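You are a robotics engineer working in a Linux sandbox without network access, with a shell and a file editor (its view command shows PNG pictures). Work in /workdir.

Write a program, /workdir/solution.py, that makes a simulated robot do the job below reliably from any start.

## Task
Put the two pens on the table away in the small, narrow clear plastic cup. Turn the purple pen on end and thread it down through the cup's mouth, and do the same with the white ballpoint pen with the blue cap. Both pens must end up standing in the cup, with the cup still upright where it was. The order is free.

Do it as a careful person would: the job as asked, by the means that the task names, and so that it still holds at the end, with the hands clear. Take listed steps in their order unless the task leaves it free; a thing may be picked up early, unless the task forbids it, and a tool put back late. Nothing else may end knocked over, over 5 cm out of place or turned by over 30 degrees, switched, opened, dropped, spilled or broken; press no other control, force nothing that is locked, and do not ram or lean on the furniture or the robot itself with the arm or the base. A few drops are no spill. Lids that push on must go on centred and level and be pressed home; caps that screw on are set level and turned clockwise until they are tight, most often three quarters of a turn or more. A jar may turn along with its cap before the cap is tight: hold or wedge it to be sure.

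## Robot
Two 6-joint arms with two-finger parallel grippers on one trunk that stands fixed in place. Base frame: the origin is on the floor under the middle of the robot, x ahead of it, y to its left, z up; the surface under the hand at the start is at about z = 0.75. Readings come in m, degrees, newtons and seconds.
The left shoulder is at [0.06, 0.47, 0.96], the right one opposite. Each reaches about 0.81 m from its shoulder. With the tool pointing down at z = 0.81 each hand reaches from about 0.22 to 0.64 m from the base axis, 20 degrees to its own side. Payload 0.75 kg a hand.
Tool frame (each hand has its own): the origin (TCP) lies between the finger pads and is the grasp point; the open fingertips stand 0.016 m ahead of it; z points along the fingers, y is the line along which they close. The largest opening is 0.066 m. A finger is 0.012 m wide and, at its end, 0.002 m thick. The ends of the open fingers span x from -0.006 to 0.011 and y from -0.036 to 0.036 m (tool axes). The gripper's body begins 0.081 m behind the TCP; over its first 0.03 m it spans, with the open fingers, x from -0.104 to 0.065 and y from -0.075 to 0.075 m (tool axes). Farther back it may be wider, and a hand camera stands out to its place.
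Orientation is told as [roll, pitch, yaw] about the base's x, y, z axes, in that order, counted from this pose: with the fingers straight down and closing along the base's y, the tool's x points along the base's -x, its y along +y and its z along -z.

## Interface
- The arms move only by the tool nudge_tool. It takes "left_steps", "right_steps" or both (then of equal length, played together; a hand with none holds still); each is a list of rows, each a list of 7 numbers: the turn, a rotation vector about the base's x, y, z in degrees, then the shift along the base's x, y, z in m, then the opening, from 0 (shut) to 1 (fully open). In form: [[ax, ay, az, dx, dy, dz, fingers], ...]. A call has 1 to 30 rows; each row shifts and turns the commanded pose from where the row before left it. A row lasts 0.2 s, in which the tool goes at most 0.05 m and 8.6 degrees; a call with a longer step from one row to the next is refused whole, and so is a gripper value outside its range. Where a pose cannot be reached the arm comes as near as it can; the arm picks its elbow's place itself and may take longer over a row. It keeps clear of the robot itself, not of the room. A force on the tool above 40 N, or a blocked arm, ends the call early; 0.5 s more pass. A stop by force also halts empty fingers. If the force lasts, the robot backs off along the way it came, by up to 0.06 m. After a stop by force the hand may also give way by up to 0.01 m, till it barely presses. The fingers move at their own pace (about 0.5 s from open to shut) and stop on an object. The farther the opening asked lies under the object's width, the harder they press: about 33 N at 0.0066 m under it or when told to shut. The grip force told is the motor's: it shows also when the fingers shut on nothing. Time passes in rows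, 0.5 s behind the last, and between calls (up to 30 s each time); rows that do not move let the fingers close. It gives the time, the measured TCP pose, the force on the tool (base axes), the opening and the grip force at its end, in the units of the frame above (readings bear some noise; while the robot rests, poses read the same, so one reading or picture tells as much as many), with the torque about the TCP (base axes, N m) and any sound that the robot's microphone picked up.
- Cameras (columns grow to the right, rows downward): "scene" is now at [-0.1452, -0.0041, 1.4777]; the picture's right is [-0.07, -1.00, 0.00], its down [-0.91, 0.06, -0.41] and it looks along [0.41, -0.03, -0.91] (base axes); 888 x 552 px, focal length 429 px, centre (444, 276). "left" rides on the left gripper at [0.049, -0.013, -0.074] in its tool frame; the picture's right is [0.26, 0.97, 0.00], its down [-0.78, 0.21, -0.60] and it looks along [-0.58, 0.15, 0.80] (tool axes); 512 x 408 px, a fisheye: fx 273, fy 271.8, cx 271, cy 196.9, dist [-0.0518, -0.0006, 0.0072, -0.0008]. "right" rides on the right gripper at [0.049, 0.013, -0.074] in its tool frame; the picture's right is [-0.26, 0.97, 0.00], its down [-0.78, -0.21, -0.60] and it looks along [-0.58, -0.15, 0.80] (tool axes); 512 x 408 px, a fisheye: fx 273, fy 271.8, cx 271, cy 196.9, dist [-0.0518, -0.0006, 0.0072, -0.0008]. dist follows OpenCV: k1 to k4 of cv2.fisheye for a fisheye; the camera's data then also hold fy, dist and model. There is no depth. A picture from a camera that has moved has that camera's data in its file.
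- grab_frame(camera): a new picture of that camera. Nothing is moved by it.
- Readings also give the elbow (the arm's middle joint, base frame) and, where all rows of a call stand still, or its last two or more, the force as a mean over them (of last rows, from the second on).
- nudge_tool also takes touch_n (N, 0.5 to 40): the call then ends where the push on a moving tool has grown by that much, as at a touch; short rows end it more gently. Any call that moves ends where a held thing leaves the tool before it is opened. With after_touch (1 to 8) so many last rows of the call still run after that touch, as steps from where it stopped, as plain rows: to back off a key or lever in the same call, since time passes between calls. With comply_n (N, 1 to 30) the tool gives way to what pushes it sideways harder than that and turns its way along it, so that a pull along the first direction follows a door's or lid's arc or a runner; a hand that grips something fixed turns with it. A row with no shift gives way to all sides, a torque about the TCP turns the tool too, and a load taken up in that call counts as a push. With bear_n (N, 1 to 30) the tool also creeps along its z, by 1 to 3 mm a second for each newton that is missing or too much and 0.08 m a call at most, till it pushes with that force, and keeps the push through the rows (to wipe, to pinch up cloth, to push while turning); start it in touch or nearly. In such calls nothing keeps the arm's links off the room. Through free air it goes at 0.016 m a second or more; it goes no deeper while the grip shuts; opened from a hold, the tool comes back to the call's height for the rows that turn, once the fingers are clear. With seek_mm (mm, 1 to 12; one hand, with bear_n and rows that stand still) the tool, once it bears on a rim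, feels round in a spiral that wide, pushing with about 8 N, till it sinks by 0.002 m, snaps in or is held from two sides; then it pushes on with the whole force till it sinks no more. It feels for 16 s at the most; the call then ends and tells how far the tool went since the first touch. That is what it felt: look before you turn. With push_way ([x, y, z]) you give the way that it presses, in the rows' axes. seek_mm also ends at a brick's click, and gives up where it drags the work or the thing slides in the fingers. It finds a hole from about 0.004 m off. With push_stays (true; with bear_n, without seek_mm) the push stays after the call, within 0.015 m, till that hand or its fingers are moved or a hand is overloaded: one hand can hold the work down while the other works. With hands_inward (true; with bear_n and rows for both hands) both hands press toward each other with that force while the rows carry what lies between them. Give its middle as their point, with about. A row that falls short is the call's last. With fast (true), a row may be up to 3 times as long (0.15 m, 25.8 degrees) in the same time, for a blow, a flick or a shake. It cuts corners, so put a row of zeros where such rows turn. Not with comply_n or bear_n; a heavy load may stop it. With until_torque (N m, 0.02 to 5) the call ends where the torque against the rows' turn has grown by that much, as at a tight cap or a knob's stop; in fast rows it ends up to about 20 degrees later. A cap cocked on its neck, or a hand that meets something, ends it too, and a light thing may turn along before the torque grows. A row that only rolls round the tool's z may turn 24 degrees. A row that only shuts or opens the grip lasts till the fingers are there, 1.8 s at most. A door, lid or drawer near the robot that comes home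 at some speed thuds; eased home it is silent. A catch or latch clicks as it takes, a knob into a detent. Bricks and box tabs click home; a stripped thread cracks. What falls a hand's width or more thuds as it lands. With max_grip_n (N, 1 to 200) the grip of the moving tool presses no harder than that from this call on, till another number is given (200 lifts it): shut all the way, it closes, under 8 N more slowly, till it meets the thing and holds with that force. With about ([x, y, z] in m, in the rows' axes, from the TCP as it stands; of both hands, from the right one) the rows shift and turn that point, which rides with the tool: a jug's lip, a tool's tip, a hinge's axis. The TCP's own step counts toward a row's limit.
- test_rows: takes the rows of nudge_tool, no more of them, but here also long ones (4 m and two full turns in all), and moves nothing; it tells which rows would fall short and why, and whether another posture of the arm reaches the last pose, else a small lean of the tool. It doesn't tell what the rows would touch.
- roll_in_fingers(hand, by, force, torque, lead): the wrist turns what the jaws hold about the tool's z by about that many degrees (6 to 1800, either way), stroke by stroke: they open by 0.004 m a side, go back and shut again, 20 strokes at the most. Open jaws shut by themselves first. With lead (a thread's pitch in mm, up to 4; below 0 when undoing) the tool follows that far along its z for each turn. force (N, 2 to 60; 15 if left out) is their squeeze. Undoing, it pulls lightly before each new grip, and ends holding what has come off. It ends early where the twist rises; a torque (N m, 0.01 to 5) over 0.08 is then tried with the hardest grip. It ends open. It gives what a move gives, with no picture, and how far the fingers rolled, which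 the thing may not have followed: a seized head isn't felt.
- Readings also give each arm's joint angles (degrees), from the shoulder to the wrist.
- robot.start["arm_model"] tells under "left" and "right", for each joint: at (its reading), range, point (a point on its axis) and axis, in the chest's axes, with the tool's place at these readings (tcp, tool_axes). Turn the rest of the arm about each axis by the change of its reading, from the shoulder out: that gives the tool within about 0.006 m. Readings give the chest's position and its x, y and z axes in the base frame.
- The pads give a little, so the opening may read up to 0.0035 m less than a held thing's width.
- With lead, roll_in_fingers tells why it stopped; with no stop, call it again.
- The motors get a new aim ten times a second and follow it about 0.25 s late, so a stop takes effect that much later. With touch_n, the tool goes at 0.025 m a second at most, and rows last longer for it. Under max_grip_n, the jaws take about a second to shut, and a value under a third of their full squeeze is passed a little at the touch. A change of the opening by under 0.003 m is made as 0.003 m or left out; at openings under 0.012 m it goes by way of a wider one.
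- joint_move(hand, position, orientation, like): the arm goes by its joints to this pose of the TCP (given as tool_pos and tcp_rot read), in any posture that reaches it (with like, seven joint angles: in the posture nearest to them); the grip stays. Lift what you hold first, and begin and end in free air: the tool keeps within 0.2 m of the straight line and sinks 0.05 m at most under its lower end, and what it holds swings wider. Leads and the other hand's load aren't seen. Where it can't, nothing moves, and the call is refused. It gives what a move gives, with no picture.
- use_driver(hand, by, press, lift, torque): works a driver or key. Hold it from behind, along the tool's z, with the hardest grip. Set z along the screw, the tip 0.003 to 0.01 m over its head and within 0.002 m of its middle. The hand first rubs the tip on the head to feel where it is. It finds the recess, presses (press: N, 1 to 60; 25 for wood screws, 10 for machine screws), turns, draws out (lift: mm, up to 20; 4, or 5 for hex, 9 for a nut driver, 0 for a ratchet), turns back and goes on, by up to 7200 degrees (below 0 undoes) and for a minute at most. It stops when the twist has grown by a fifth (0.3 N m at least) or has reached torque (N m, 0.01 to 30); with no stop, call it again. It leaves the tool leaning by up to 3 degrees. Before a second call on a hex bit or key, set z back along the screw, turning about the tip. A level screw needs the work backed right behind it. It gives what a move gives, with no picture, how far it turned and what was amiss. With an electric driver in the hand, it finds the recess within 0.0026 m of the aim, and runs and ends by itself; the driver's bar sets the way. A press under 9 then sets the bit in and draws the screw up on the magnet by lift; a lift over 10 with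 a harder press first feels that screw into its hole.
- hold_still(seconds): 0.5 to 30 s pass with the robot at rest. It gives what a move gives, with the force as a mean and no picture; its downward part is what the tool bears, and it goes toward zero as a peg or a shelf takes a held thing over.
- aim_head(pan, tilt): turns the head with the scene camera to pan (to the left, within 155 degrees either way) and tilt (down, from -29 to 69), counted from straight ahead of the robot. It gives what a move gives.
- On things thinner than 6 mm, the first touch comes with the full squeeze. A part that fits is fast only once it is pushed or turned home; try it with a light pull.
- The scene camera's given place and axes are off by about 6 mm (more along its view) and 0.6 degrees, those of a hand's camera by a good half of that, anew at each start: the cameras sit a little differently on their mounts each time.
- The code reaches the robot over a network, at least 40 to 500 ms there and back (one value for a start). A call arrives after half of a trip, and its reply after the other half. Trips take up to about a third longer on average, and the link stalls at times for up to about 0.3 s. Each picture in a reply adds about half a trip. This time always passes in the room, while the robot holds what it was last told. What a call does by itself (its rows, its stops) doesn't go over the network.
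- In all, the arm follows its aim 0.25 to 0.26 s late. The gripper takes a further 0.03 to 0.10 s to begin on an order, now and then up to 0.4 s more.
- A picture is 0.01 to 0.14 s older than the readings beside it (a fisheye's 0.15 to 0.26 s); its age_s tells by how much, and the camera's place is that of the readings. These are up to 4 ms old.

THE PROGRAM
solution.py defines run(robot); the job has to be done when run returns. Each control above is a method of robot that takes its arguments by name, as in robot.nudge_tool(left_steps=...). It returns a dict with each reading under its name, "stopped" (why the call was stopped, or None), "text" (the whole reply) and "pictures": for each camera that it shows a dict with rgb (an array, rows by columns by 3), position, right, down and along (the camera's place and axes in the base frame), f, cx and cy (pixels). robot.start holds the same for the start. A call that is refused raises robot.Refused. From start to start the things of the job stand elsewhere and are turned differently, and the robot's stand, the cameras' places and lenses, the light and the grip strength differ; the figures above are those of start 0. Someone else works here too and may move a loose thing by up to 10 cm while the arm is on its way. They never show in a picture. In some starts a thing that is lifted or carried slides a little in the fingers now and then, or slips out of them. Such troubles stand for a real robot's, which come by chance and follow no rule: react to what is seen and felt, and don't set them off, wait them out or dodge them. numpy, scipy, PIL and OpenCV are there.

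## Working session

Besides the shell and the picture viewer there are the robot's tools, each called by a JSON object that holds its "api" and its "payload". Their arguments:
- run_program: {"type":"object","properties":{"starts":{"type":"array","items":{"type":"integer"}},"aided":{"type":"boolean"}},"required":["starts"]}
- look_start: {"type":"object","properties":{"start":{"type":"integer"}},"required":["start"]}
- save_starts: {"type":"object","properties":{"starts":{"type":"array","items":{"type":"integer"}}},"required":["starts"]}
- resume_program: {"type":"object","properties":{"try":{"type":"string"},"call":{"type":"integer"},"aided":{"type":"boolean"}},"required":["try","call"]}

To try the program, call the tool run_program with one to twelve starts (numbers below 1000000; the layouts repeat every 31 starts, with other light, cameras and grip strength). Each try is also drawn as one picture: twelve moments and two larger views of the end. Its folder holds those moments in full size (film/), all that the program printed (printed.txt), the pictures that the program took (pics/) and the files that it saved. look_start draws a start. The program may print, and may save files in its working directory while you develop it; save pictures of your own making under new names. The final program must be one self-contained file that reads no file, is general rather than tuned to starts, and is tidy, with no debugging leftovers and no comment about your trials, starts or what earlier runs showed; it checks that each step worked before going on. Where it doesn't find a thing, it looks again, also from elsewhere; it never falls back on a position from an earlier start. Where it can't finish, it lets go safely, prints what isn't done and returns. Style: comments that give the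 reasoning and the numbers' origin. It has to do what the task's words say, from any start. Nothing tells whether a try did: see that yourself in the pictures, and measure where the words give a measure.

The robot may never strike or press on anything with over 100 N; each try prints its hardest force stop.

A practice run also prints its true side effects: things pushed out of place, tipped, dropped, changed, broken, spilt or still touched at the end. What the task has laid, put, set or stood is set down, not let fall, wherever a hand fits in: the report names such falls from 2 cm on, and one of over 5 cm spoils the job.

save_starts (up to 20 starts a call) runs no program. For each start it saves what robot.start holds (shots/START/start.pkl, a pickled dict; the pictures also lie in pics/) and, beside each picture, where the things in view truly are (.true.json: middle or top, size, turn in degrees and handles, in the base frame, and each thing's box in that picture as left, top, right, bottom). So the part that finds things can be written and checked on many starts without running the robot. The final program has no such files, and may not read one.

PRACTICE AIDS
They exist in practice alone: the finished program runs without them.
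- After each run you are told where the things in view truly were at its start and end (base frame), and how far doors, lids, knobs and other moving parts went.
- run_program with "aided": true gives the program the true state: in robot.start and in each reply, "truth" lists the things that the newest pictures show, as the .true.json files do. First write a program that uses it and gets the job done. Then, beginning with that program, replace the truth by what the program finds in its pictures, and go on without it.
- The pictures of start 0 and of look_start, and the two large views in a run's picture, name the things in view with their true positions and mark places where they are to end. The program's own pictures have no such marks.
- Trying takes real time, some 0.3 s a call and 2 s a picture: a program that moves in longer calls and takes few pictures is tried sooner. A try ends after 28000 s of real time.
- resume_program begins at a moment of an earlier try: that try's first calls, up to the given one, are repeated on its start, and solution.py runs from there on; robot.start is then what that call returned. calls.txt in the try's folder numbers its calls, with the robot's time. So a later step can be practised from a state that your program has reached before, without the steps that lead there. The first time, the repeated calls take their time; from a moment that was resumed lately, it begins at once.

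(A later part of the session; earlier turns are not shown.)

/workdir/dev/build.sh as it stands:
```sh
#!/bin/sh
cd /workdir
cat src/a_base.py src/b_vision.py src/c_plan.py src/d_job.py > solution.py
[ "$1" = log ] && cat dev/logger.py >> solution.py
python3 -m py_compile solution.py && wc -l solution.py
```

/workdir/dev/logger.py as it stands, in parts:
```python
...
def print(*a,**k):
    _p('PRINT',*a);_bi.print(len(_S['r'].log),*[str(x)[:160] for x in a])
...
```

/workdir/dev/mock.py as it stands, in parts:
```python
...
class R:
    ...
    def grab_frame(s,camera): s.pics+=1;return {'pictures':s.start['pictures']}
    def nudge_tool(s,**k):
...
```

{"api": "run_program", "payload": {"starts": [163,180,183], "aided": true}}

```text
start 163: the program ran to its end; ended at 209 s after 120 calls; force stops 0; side effects: none; picture: runs/019_start163/film.png
truly, at the start (base frame, m): gel pen middle [0.454, -0.129, 0.757], turned 104.0 degrees; water measure middle [0.336, 0.103, 0.788], turned -78.0 degrees; ballpoint pen middle [0.396, -0.002, 0.755], turned -67.0 degrees; PAID stamp middle [0.32, 0.3, 0.789], turned -90.0 degrees; ink pad middle [0.49, 0.29, 0.758], turned -90.0 degrees; stapler arm middle [0.63, 0.131, 0.791], turned to -0.0 degrees (shut 0.0, open 9.0); stapler middle [0.63, 0.13, 0.766], turned 90.0 degrees; calculator TOTAL key middle [0.593, 0.297, 0.768], slid to -0.0 (shut 0.0, open 0.002); orange middle [0.553, -0.325, 0.788]; apple middle [0.6, -0.253, 0.788], turned 90.0 degrees; water bill envelope middle [0.37, 0.43, 0.752], turned 96.0 degrees; calculator TIMES key middle [0.593, 0.329, 0.768], slid to -0.0 (shut 0.0, open 0.002); calculator PLUS key middle [0.62, 0.297, 0.768], slid to -0.0 (shut 0.0, open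 0.002); fruit bowl middle [0.6, -0.3, 0.786], turned 90.0 degrees; calculator 3 key middle [0.62, 0.329, 0.768], slid to -0.0 (shut 0.0, open 0.002); calculator 00 key middle [0.593, 0.361, 0.768], slid to -0.0 (shut 0.0, open 0.002)
truly, at the end (base frame, m): gel pen middle [0.334, 0.1, 0.826], turned 7.0 degrees; water measure middle [0.336, 0.103, 0.788], turned -78.0 degrees; ballpoint pen middle [0.338, 0.113, 0.826], turned -161.0 degrees; water bill envelope middle [0.37, 0.43, 0.752], turned 96.0 degrees; junk mail envelope middle [0.38, 0.57, 0.76], turned 94.0 degrees; junk mail envelope middle [0.38, 0.57, 0.756], turned 91.0 degrees; junk mail envelope middle [0.38, 0.57, 0.752], turned 88.0 degrees; PAID stamp middle [0.32, 0.3, 0.789], turned -90.0 degrees; orange middle [0.553, -0.325, 0.788]; ink pad middle [0.49, 0.29, 0.758], turned -90.0 degrees; junk mail envelope middle [0.38, 0.7, 0.76], turned 94.0 degrees; junk mail envelope middle [0.38, 0.7, 0.756], turned 91.0 degrees; junk mail envelope middle [0.38, 0.7, 0.752], turned 88.0 degrees; calculator 0 key middle [0.593, 0.393, 0.768], slid to -0.0 (shut 0.0, open 0.002); calculator 00 key middle [0.593, 0.361, 0.768], slid to -0.0 (shut 0.0, open 0.002); calculator TIMES key middle [0.593, 0.329, 0.768], slid to -0.0 (shut 0.0, open 0.002)
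truly, parts that move: stapler arm turns from 0 (shut) to 9 (open) degrees: -0 at the start, -0 to -0 on the way, -0 at the end; calculator TOTAL key slides from 0 (shut) to 2 (open) mm: -0 at the start, -0 to -0 on the way, -0 at the end; calculator TIMES key slides from 0 (shut) to 2 (open) mm: -0 at the start, -0 to -0 on the way, -0 at the end; calculator PLUS key slides from 0 (shut) to 2 (open) mm: -0 at the start, -0 to -0 on the way, -0 at the end; calculator 3 key slides from 0 (shut) to 2 (open) mm: -0 at the start, -0 to -0 on the way, -0 at the end; calculator 00 key slides from 0 (shut) to 2 (open) mm: -0 at the start, -0 to -0 on the way, -0 at the end; calculator 0 key slides from 0 (shut) to 2 (open) mm: -0 at the start, -0 to -0 on the way, -0 at the end; calculator 1 key slides from 0 (shut) to 2 (open) mm: -0 at the start, -0 to -0 on the way, -0 at the end
120 The purple pen stands in the cup.
120 The white pen stands in the cup.

start 180: the program ran to its end; ended at 185 s after 116 calls; force stops 0; side effects: none; picture: runs/019_start180/film.png
truly, at the start (base frame, m): gel pen middle [0.321, -0.073, 0.757], turned 27.0 degrees; water measure middle [0.524, 0.113, 0.788], turned 146.0 degrees; ballpoint pen middle [0.397, 0.134, 0.755], turned -126.0 degrees; apple middle [0.6, -0.203, 0.788], turned 90.0 degrees; orange middle [0.553, -0.275, 0.788]; PAID stamp middle [0.32, 0.35, 0.789], turned -90.0 degrees; fruit bowl middle [0.6, -0.25, 0.786], turned 90.0 degrees; ink pad middle [0.49, 0.34, 0.758], turned -90.0 degrees; apple middle [0.641, -0.274, 0.788], turned -170.0 degrees; stapler arm middle [0.63, 0.181, 0.791], turned to -0.0 degrees (shut 0.0, open 9.0)
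truly, at the end (base frame, m): gel pen middle [0.528, 0.107, 0.826], turned 2.0 degrees; water measure middle [0.524, 0.113, 0.788], turned 146.0 degrees; ballpoint pen middle [0.523, 0.12, 0.826], turned 21.0 degrees; water bill envelope middle [0.37, 0.48, 0.752], turned 96.0 degrees; PAID stamp middle [0.32, 0.35, 0.789], turned -90.0 degrees; junk mail envelope middle [0.38, 0.62, 0.76], turned 94.0 degrees; junk mail envelope middle [0.38, 0.62, 0.756], turned 91.0 degrees; junk mail envelope middle [0.38, 0.62, 0.752], turned 88.0 degrees; ink pad middle [0.49, 0.34, 0.758], turned -90.0 degrees; calculator 0 key middle [0.593, 0.443, 0.768], slid to -0.0 (shut 0.0, open 0.002); calculator 00 key middle [0.593, 0.411, 0.768], slid to -0.0 (shut 0.0, open 0.002); calculator TIMES key middle [0.593, 0.379, 0.768], slid to -0.0 (shut 0.0, open 0.002); orange middle [0.553, -0.275, 0.788]; junk mail envelope middle [0.38, 0.75, 0.76], turned 94.0 degrees; calculator 1 key middle [0.62, 0.443, 0.768], slid to -0.0 (shut 0.0, open 0.002); calculator TOTAL key middle [0.593, 0.347, 0.768], slid to -0.0 (shut 0.0, open 0.002)
truly, parts that move: stapler arm turns from 0 (shut) to 9 (open) degrees: -0 at the start, -0 to -0 on the way, -0 at the end; calculator 0 key slides from 0 (shut) to 2 (open) mm: -0 at the start, -0 to -0 on the way, -0 at the end; calculator 00 key slides from 0 (shut) to 2 (open) mm: -0 at the start, -0 to -0 on the way, -0 at the end; calculator TIMES key slides from 0 (shut) to 2 (open) mm: -0 at the start, -0 to -0 on the way, -0 at the end; calculator 1 key slides from 0 (shut) to 2 (open) mm: -0 at the start, -0 to -0 on the way, -0 at the end; calculator TOTAL key slides from 0 (shut) to 2 (open) mm: -0 at the start, -0 to -0 on the way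, -0 at the end; calculator PLUS key slides from 0 (shut) to 2 (open) mm: -0 at the start, -0 to -0 on the way, -0 at the end; calculator 3 key slides from 0 (shut) to 2 (open) mm: -0 at the start, -0 to -0 on the way, -0 at the end
116 The purple pen stands in the cup.
116 The white pen stands in the cup.

start 183: the program ran to its end; ended at 187 s after 118 calls; force stops 0; side effects: none; picture: runs/019_start183/film.png
truly, at the start (base frame, m): gel pen middle [0.37, -0.052, 0.757], turned 29.0 degrees; water measure middle [0.521, 0.091, 0.788], turned 111.0 degrees; ballpoint pen middle [0.338, 0.174, 0.755], turned -132.0 degrees; PAID stamp middle [0.32, 0.35, 0.789], turned -90.0 degrees; orange middle [0.553, -0.275, 0.788]; apple middle [0.6, -0.203, 0.788], turned 90.0 degrees; fruit bowl middle [0.6, -0.25, 0.786], turned 90.0 degrees; ink pad middle [0.49, 0.34, 0.758], turned -90.0 degrees; apple middle [0.641, -0.274, 0.788], turned -170.0 degrees; stapler arm middle [0.63, 0.181, 0.791], turned to -0.0 degrees (shut 0.0, open 9.0)
truly, at the end (base frame, m): gel pen middle [0.518, 0.087, 0.826], turned 145.0 degrees; water measure middle [0.521, 0.091, 0.788], turned 111.0 degrees; ballpoint pen middle [0.523, 0.1, 0.826], turned -171.0 degrees; water bill envelope middle [0.37, 0.48, 0.752], turned 96.0 degrees; PAID stamp middle [0.32, 0.35, 0.789], turned -90.0 degrees; junk mail envelope middle [0.38, 0.62, 0.76], turned 94.0 degrees; junk mail envelope middle [0.38, 0.62, 0.756], turned 91.0 degrees; junk mail envelope middle [0.38, 0.62, 0.752], turned 88.0 degrees; ink pad middle [0.49, 0.34, 0.758], turned -90.0 degrees; calculator 0 key middle [0.593, 0.443, 0.768], slid to -0.0 (shut 0.0, open 0.002); calculator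 00 key middle [0.593, 0.411, 0.768], slid to -0.0 (shut 0.0, open 0.002); calculator TIMES key middle [0.593, 0.379, 0.768], slid to -0.0 (shut 0.0, open 0.002); orange middle [0.553, -0.275, 0.788]; calculator TOTAL key middle [0.593, 0.347, 0.768], slid to -0.0 (shut 0.0, open 0.002); calculator 1 key middle [0.62, 0.443, 0.768], slid to -0.0 (shut 0.0, open 0.002); junk mail envelope middle [0.38, 0.75, 0.76], turned 94.0 degrees
truly, parts that move: stapler arm turns from 0 (shut) to 9 (open) degrees: -0 at the start, -0 to -0 on the way, -0 at the end; calculator 0 key slides from 0 (shut) to 2 (open) mm: -0 at the start, -0 to -0 on the way, -0 at the end; calculator 00 key slides from 0 (shut) to 2 (open) mm: -0 at the start, -0 to -0 on the way, -0 at the end; calculator TIMES key slides from 0 (shut) to 2 (open) mm: -0 at the start, -0 to -0 on the way, -0 at the end; calculator TOTAL key slides from 0 (shut) to 2 (open) mm: -0 at the start, -0 to -0 on the way, -0 at the end; calculator 1 key slides from 0 (shut) to 2 (open) mm: -0 at the start, -0 to -0 on the way, -0 at the end; calculator PLUS key slides from 0 (shut) to 2 (open) mm: -0 at the start, -0 to -0 on the way, -0 at the end; calculator 3 key slides from 0 (shut) to 2 (open) mm: -0 at the start, -0 to -0 on the way, -0 at the end
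118 The purple pen stands in the cup.
118 The white pen stands in the cup.
```

```bash
cd /workdir && for s in 163 180 183 161 167 181; do echo "== $s"; awk '{d=$2-p;p=$2; printf "%s%s:%.1f ", ($4=="grab_frame"?"\n G":""),$1,d}' runs/018_start$s/calls.txt | awk 'NF>11' | cut -c1-260; echo; done
```

```text
== 163
 G11:0.3 12:2.1 13:1.4 14:1.3 15:1.4 16:1.4 17:1.4 18:1.4 19:1.4 20:1.3 21:1.4 22:1.0 23:1.0 24:1.0 25:0.9 26:3.0 27:2.4 28:5.7 
 G68:0.3 69:2.2 70:1.4 71:1.4 72:1.3 73:1.4 74:1.4 75:1.4 76:1.3 77:1.0 78:1.0 79:1.0 80:2.8 81:2.5 82:2.4 83:2.6 84:7.0 
 G90:0.3 91:1.9 92:1.4 93:1.4 94:1.4 95:1.4 96:1.3 97:1.4 98:1.4 99:1.0 100:0.9 101:1.0 102:2.8 103:2.4 104:2.1 105:1.5 106:2.6 107:6.8 
 G114:0.3 115:2.0 116:1.3 117:1.4 118:1.4 119:1.4 120:1.4 121:1.4 122:1.3 123:1.0 124:1.0 125:1.0 126:2.8 127:2.5 128:6.2 

== 180
 G11:0.1 12:1.8 13:1.2 14:1.2 15:1.2 16:1.2 17:1.2 18:1.2 19:1.2 20:0.8 21:0.8 22:0.8 23:2.8 24:2.5 25:1.4 26:2.4 27:6.8 28:1.0 
 G34:0.1 35:1.8 36:1.2 37:1.2 38:1.2 39:1.2 40:1.2 41:1.2 42:0.8 43:0.8 44:0.8 45:0.8 46:2.6 47:2.2 48:5.6 
 G86:0.1 87:1.7 88:1.2 89:1.2 90:1.2 91:1.2 92:1.2 93:1.2 94:1.2 95:1.2 96:1.2 97:0.8 98:0.8 99:0.8 100:0.8 101:2.4 102:3.0 103:1.8 104:2.4 105:5.0 
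 G112:0.1 113:1.9 114:1.2 115:1.2 116:1.2 117:1.2 118:1.2 119:1.2 120:1.2 121:1.2 122:0.8 123:0.8 124:0.8 125:2.4 126:2.2 127:6.8 128:0.8 
 G150:0.1 151:1.6 152:1.4 153:2.1 154:1.7 155:1.7 156:1.6 157:1.7 158:2.7 159:1.3 160:6.7 161:0.8 

== 183
 G10:0.1 11:2.0 12:1.3 13:1.2 14:1.2 15:1.3 16:1.2 17:1.3 18:1.2 19:1.3 20:1.2 21:0.8 22:0.9 23:0.8 24:0.9 25:2.0 26:2.6 27:1.4 28:2.5 29:4.0 
 G36:0.1 37:1.9 38:1.2 39:1.3 40:1.2 41:1.2 42:1.3 43:1.2 44:1.2 45:1.3 46:0.8 47:0.9 48:0.8 49:0.8 50:2.1 51:2.8 52:1.9 53:2.4 54:4.0 
 G61:0.2 62:2.0 63:1.2 64:1.3 65:1.2 66:1.2 67:1.3 68:1.2 69:1.4 70:1.2 71:1.2 72:0.9 73:0.8 74:0.9 75:0.8 76:2.0 77:2.3 78:5.4 
 G117:0.1 118:2.0 119:1.2 120:1.3 121:1.2 122:1.2 123:1.3 124:1.2 125:1.3 126:1.2 127:1.3 128:0.8 129:0.8 130:0.9 131:0.8 132:2.1 133:2.3 134:6.8 135:0.8 

== 161
 G10:0.0 11:1.8 12:1.3 13:1.4 14:1.2 15:1.1 16:1.2 17:1.2 18:1.1 19:1.2 20:0.8 21:0.7 22:0.8 23:2.8 24:2.1 25:6.8 
 G66:0.1 67:1.8 68:1.2 69:1.2 70:1.2 71:1.1 72:1.2 73:1.2 74:1.1 75:1.2 76:0.8 77:0.7 78:0.8 79:0.8 80:2.5 81:2.6 82:1.4 83:2.3 84:6.6 
 G92:0.0 93:2.1 94:1.2 95:1.1 96:1.2 97:1.2 98:1.1 99:1.2 100:1.2 101:0.8 102:0.7 103:0.8 104:0.8 105:2.5 106:2.2 107:5.8 

== 167
 G10:0.0 11:1.8 12:1.4 13:1.3 14:1.2 15:1.3 16:1.2 17:1.1 18:1.2 19:1.2 20:0.7 21:0.8 22:0.8 23:2.6 24:2.4 25:1.8 26:2.3 27:3.9 
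 G33:0.1 34:1.8 35:1.1 36:1.2 37:1.2 38:1.2 39:1.2 40:1.1 41:1.2 42:1.2 43:0.7 44:0.8 45:0.8 46:0.8 47:2.5 48:2.2 49:6.0 
 G89:0.1 90:1.7 91:1.2 92:1.1 93:1.2 94:1.2 95:1.2 96:1.1 97:1.2 98:0.8 99:0.8 100:0.7 101:2.6 102:2.2 103:5.1 

== 181
 G10:0.1 11:1.9 12:1.1 13:1.2 14:1.1 15:1.2 16:1.1 17:1.2 18:1.1 19:0.8 20:0.7 21:2.4 22:2.2 23:5.2 
 G63:0.0 64:1.9 65:1.2 66:1.1 67:1.2 68:1.1 69:1.2 70:1.1 71:1.2 72:1.1 73:0.8 74:0.7 75:0.8 76:0.7 77:2.6 78:2.3 79:1.4 80:2.3 81:4.7 
 G88:0.1 89:1.8 90:1.2 91:1.1 92:1.2 93:1.1 94:1.2 95:1.2 96:1.1 97:1.2 98:0.7 99:0.8 100:0.7 101:0.8 102:2.3 103:2.2 104:6.7 105:2.2 
```

```bash
cd /workdir && cat > solution.py <<'E'
def run(robot):
    s=robot.start
    h=min(('left','right'),key=lambda h:s[h+'_tool_pos'][2])
    def show(o): print(h,o[h+'_tool_pos'],o[h+'_tcp_rot'],'gap',o[h+'_finger_gap'],'grip',o[h+'_gripper_force'],'F',o[h+'_force'],o.get('stopped'))
    show(s)
    o=robot.grab_frame(camera=h)
    print([(t['name'],t.get('centre')) for t in o.get('truth') or [] if 'pen' in t['name']])
    for k in range(4):
        show(robot.nudge_tool(**{h+'_steps':[[0,0,0,0,0,.016,0]]*2}))
E
```

```text
(no output)
```

{"api": "resume_program", "payload": {"try": "runs/018_start183", "call": 25, "aided": true}}

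```text
start 183: the program ran to its end; ended at 44 s after 5 calls; force stops 0; side effects: none; picture: runs/020_start183/film.png
truly, at the start (base frame, m): gel pen middle [0.37, -0.052, 0.757], turned 29.0 degrees; water measure middle [0.521, 0.091, 0.788], turned 111.0 degrees; ballpoint pen middle [0.338, 0.174, 0.755], turned -132.0 degrees; PAID stamp middle [0.32, 0.35, 0.789], turned -90.0 degrees; orange middle [0.553, -0.275, 0.788]; apple middle [0.6, -0.203, 0.788], turned 90.0 degrees; fruit bowl middle [0.6, -0.25, 0.786], turned 90.0 degrees; ink pad middle [0.49, 0.34, 0.758], turned -90.0 degrees; apple middle [0.641, -0.274, 0.788], turned -170.0 degrees; stapler arm middle [0.63, 0.181, 0.791], turned to -0.0 degrees (shut 0.0, open 9.0)
truly, at the end (base frame, m): gel pen middle [0.37, -0.052, 0.757], turned 29.0 degrees; water measure middle [0.521, 0.091, 0.788], turned 111.0 degrees; ballpoint pen middle [0.344, 0.182, 0.755], turned -131.0 degrees; PAID stamp middle [0.32, 0.35, 0.789], turned -90.0 degrees; ink pad middle [0.49, 0.34, 0.758], turned -90.0 degrees; stapler arm middle [0.63, 0.181, 0.791], turned to -0.0 degrees (shut 0.0, open 9.0); stapler middle [0.63, 0.18, 0.766], turned 90.0 degrees; calculator TOTAL key middle [0.593, 0.347, 0.768], slid to -0.0 (shut 0.0, open 0.002); calculator PLUS key middle [0.62, 0.347, 0.768], slid to -0.0 (shut 0.0, open 0.002); calculator TIMES key middle [0.593, 0.379, 0.768], slid to -0.0 (shut 0.0, open 0.002); calculator MINUS key middle [0.647, 0.347, 0.768], slid to -0.0 (shut 0.0, open 0.002); calculator 3 key middle [0.62, 0.379, 0.768], slid to -0.0 (shut 0.0, open 0.002); water bill envelope middle [0.37, 0.48, 0.752], turned 96.0 degrees; calculator 00 key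 middle [0.593, 0.411, 0.768], slid to -0.0 (shut 0.0, open 0.002); calculator 6 key middle [0.647, 0.379, 0.768], slid to -0.0 (shut 0.0, open 0.002); calculator CLEAR key middle [0.674, 0.347, 0.768], slid to -0.0 (shut 0.0, open 0.002)
truly, parts that move: stapler arm turns from 0 (shut) to 9 (open) degrees: -0 at the start, -0 to -0 on the way, -0 at the end; calculator 0 key slides from 0 (shut) to 2 (open) mm: -0 at the start, -0 to -0 on the way, -0 at the end; calculator 00 key slides from 0 (shut) to 2 (open) mm: -0 at the start, -0 to -0 on the way, -0 at the end; calculator TIMES key slides from 0 (shut) to 2 (open) mm: -0 at the start, -0 to -0 on the way, -0 at the end; calculator TOTAL key slides from 0 (shut) to 2 (open) mm: -0 at the start, -0 to -0 on the way, -0 at the end; calculator 1 key slides from 0 (shut) to 2 (open) mm: -0 at the start, -0 to -0 on the way, -0 at the end; calculator PLUS key slides from 0 (shut) to 2 (open) mm: -0 at the start, -0 to -0 on the way, -0 at the end; calculator 3 key slides from 0 (shut) to 2 (open) mm: -0 at the start, -0 to -0 on the way, -0 at the end
left [0.3871, 0.1413, 0.7672] [0.1, 9.6, -41.6] gap 0.0094 grip 21.3 F [5.2, -4.7, 1.2] None
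[('gel pen', [0.37, -0.052, 0.757]), ('ballpoint pen', [0.341, 0.179, 0.755])]
left [0.3807, 0.1466, 0.7811] [0.0, 12.1, -41.6] gap 0.0094 grip 20.9 F [-2.9, 2.3, -9.3] None
left [0.3814, 0.146, 0.8135] [0.0, 12.1, -41.7] gap 0.0 grip 16.1 F [3.5, -3.4, 0.4] stopped in row 2 (left hand): the held thing left the tool; the commanded pose is now the measured one
left [0.3769, 0.1502, 0.8292] [0.1, 13.9, -41.7] gap 0.0 grip 16.6 F [-2.4, 2.6, -9.2] None
left [0.3789, 0.1485, 0.861] [0.1, 13.8, -41.8] gap 0.0 grip 16.6 F [-1.5, 2.0, -8.5] None
```

{"api": "resume_program", "payload": {"try": "runs/018_start163", "call": 80, "aided": true}}

```text
start 163: the program ran to its end; ended at 149 s after 5 calls; force stops 0; side effects: none; picture: runs/021_start163/film.png
truly, at the start (base frame, m): gel pen middle [0.454, -0.129, 0.757], turned 104.0 degrees; water measure middle [0.336, 0.103, 0.788], turned -78.0 degrees; ballpoint pen middle [0.396, -0.002, 0.755], turned -67.0 degrees; PAID stamp middle [0.32, 0.3, 0.789], turned -90.0 degrees; ink pad middle [0.49, 0.29, 0.758], turned -90.0 degrees; stapler arm middle [0.63, 0.131, 0.791], turned to -0.0 degrees (shut 0.0, open 9.0); stapler middle [0.63, 0.13, 0.766], turned 90.0 degrees; calculator TOTAL key middle [0.593, 0.297, 0.768], slid to -0.0 (shut 0.0, open 0.002); orange middle [0.553, -0.325, 0.788]; apple middle [0.6, -0.253, 0.788], turned 90.0 degrees; water bill envelope middle [0.37, 0.43, 0.752], turned 96.0 degrees; calculator TIMES key middle [0.593, 0.329, 0.768], slid to -0.0 (shut 0.0, open 0.002); calculator PLUS key middle [0.62, 0.297, 0.768], slid to -0.0 (shut 0.0, open 0.002); fruit bowl middle [0.6, -0.3, 0.786], turned 90.0 degrees; calculator 3 key middle [0.62, 0.329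, 0.768], slid to -0.0 (shut 0.0, open 0.002); calculator 00 key middle [0.593, 0.361, 0.768], slid to -0.0 (shut 0.0, open 0.002)
truly, at the end (base frame, m): gel pen middle [0.446, -0.14, 0.757], turned 104.0 degrees; water measure middle [0.336, 0.103, 0.788], turned -78.0 degrees; ballpoint pen middle [0.338, 0.111, 0.826], turned -143.0 degrees; apple middle [0.6, -0.253, 0.788], turned 90.0 degrees; orange middle [0.553, -0.325, 0.788]; water bill envelope middle [0.37, 0.43, 0.752], turned 96.0 degrees; fruit bowl middle [0.6, -0.3, 0.786], turned 90.0 degrees; junk mail envelope middle [0.38, 0.57, 0.76], turned 94.0 degrees; junk mail envelope middle [0.38, 0.57, 0.756], turned 91.0 degrees; junk mail envelope middle [0.38, 0.57, 0.752], turned 88.0 degrees; PAID stamp middle [0.32, 0.3, 0.789], turned -90.0 degrees; ink pad middle [0.49, 0.29, 0.758], turned -90.0 degrees; junk mail envelope middle [0.38, 0.7, 0.76], turned 94.0 degrees; junk mail envelope middle [0.38, 0.7, 0.756], turned 91.0 degrees; junk mail envelope middle [0.38, 0.7, 0.752], turned 88.0 degrees; calculator 0 key middle [0.593, 0.393, 0.768], slid to -0.0 (shut 0.0, open 0.002)
truly, parts that move: stapler arm turns from 0 (shut) to 9 (open) degrees: -0 at the start, -0 to -0 on the way, -0 at the end; calculator TOTAL key slides from 0 (shut) to 2 (open) mm: -0 at the start, -0 to -0 on the way, -0 at the end; calculator TIMES key slides from 0 (shut) to 2 (open) mm: -0 at the start, -0 to -0 on the way, -0 at the end; calculator PLUS key slides from 0 (shut) to 2 (open) mm: -0 at the start, -0 to -0 on the way, -0 at the end; calculator 3 key slides from 0 (shut) to 2 (open) mm: -0 at the start, -0 to -0 on the way, -0 at the end; calculator 00 key slides from 0 (shut) to 2 (open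) mm: -0 at the start, -0 to -0 on the way, -0 at the end; calculator 0 key slides from 0 (shut) to 2 (open) mm: -0 at the start, -0 to -0 on the way, -0 at the end; calculator 1 key slides from 0 (shut) to 2 (open) mm: -0 at the start, -0 to -0 on the way, -0 at the end
right [0.3962, -0.15, 0.7659] [0.0, 5.0, -164.3] gap 0.0156 grip 19.3 F [4.8, 4.0, 2.0] None
[('gel pen', [0.455, -0.132, 0.757]), ('ballpoint pen', [0.338, 0.111, 0.826])]
right [0.3912, -0.1551, 0.781] [1.1, 3.3, -164.3] gap 0.0156 grip 18.5 F [2.3, 2.5, -9.4] None
right [0.3918, -0.1543, 0.8138] [1.2, 3.1, -164.3] gap 0.0 grip 21.7 F [4.8, 5.5, 2.2] stopped in row 2 (right hand): the held thing left the tool; the commanded pose is now the measured one
right [0.3879, -0.1584, 0.8306] [2.2, 1.6, -164.3] gap 0.0 grip 21.7 F [-1.2, -1.1, -9.9] None
right [0.3893, -0.1574, 0.8619] [2.1, 1.6, -164.3] gap 0.0 grip 22.0 F [-2.0, -1.2, -9.2] None
```

```bash
cd /workdir && cp /tmp/final_018.py solution.py && ls runs/020_start183/pics runs/021_start163/pics | tail -24 | tr '\n' ' ' && python3 - <<'E'
from PIL import Image
import glob,numpy as np
a=[sorted(glob.glob(f'runs/{r}/pics/*{h}.png'))[-1] for r,h in (('020_start183','left'),('021_start163','right'))];print(a)
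Image.fromarray(np.hstack([np.array(Image.open(f).convert('RGB').crop((150,100,400,350)).resize((600,600),Image.LANCZOS)) for f in a])).save('pics/a.png')
E
```

```text
runs/020_start183/pics: 032_left.json 032_left.png  runs/021_start163/pics: 103_right.json 103_right.png ['runs/020_start183/pics/032_left.png', 'runs/021_start163/pics/103_right.png']
```

View /workdir/pics/a.png

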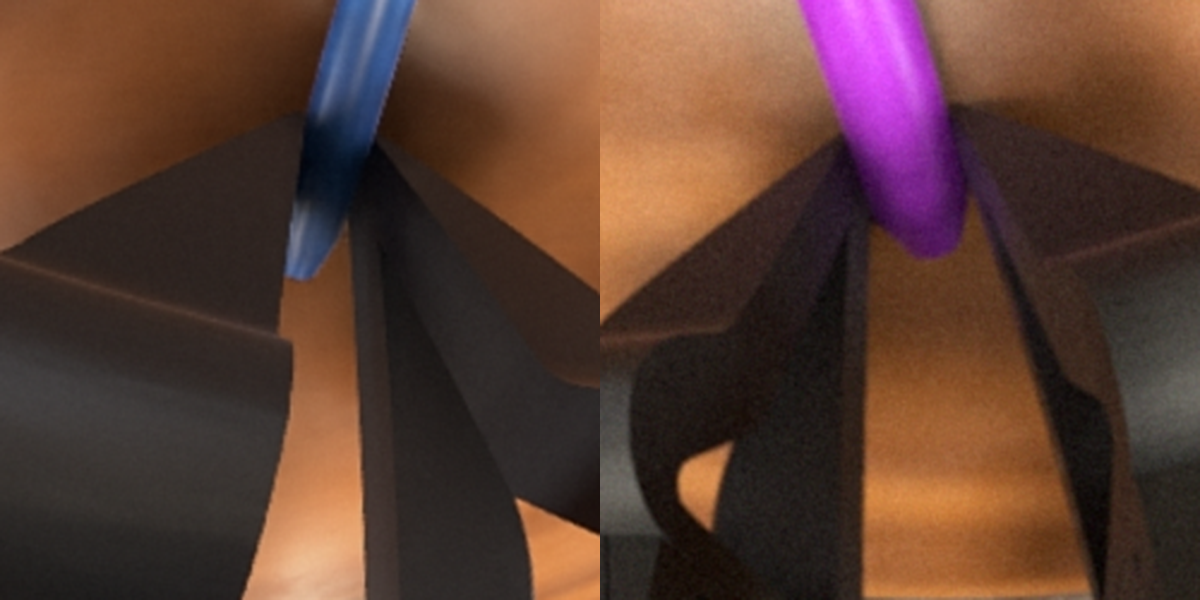

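```bash
cd /workdir; dev/build.sh && md5sum solution.py /tmp/final_018.py
```

```text
1276 solution.py
966e36efdfa54d003d4d8c64dd6fb5eb  solution.py
966e36efdfa54d003d4d8c64dd6fb5eb  /tmp/final_018.py
```

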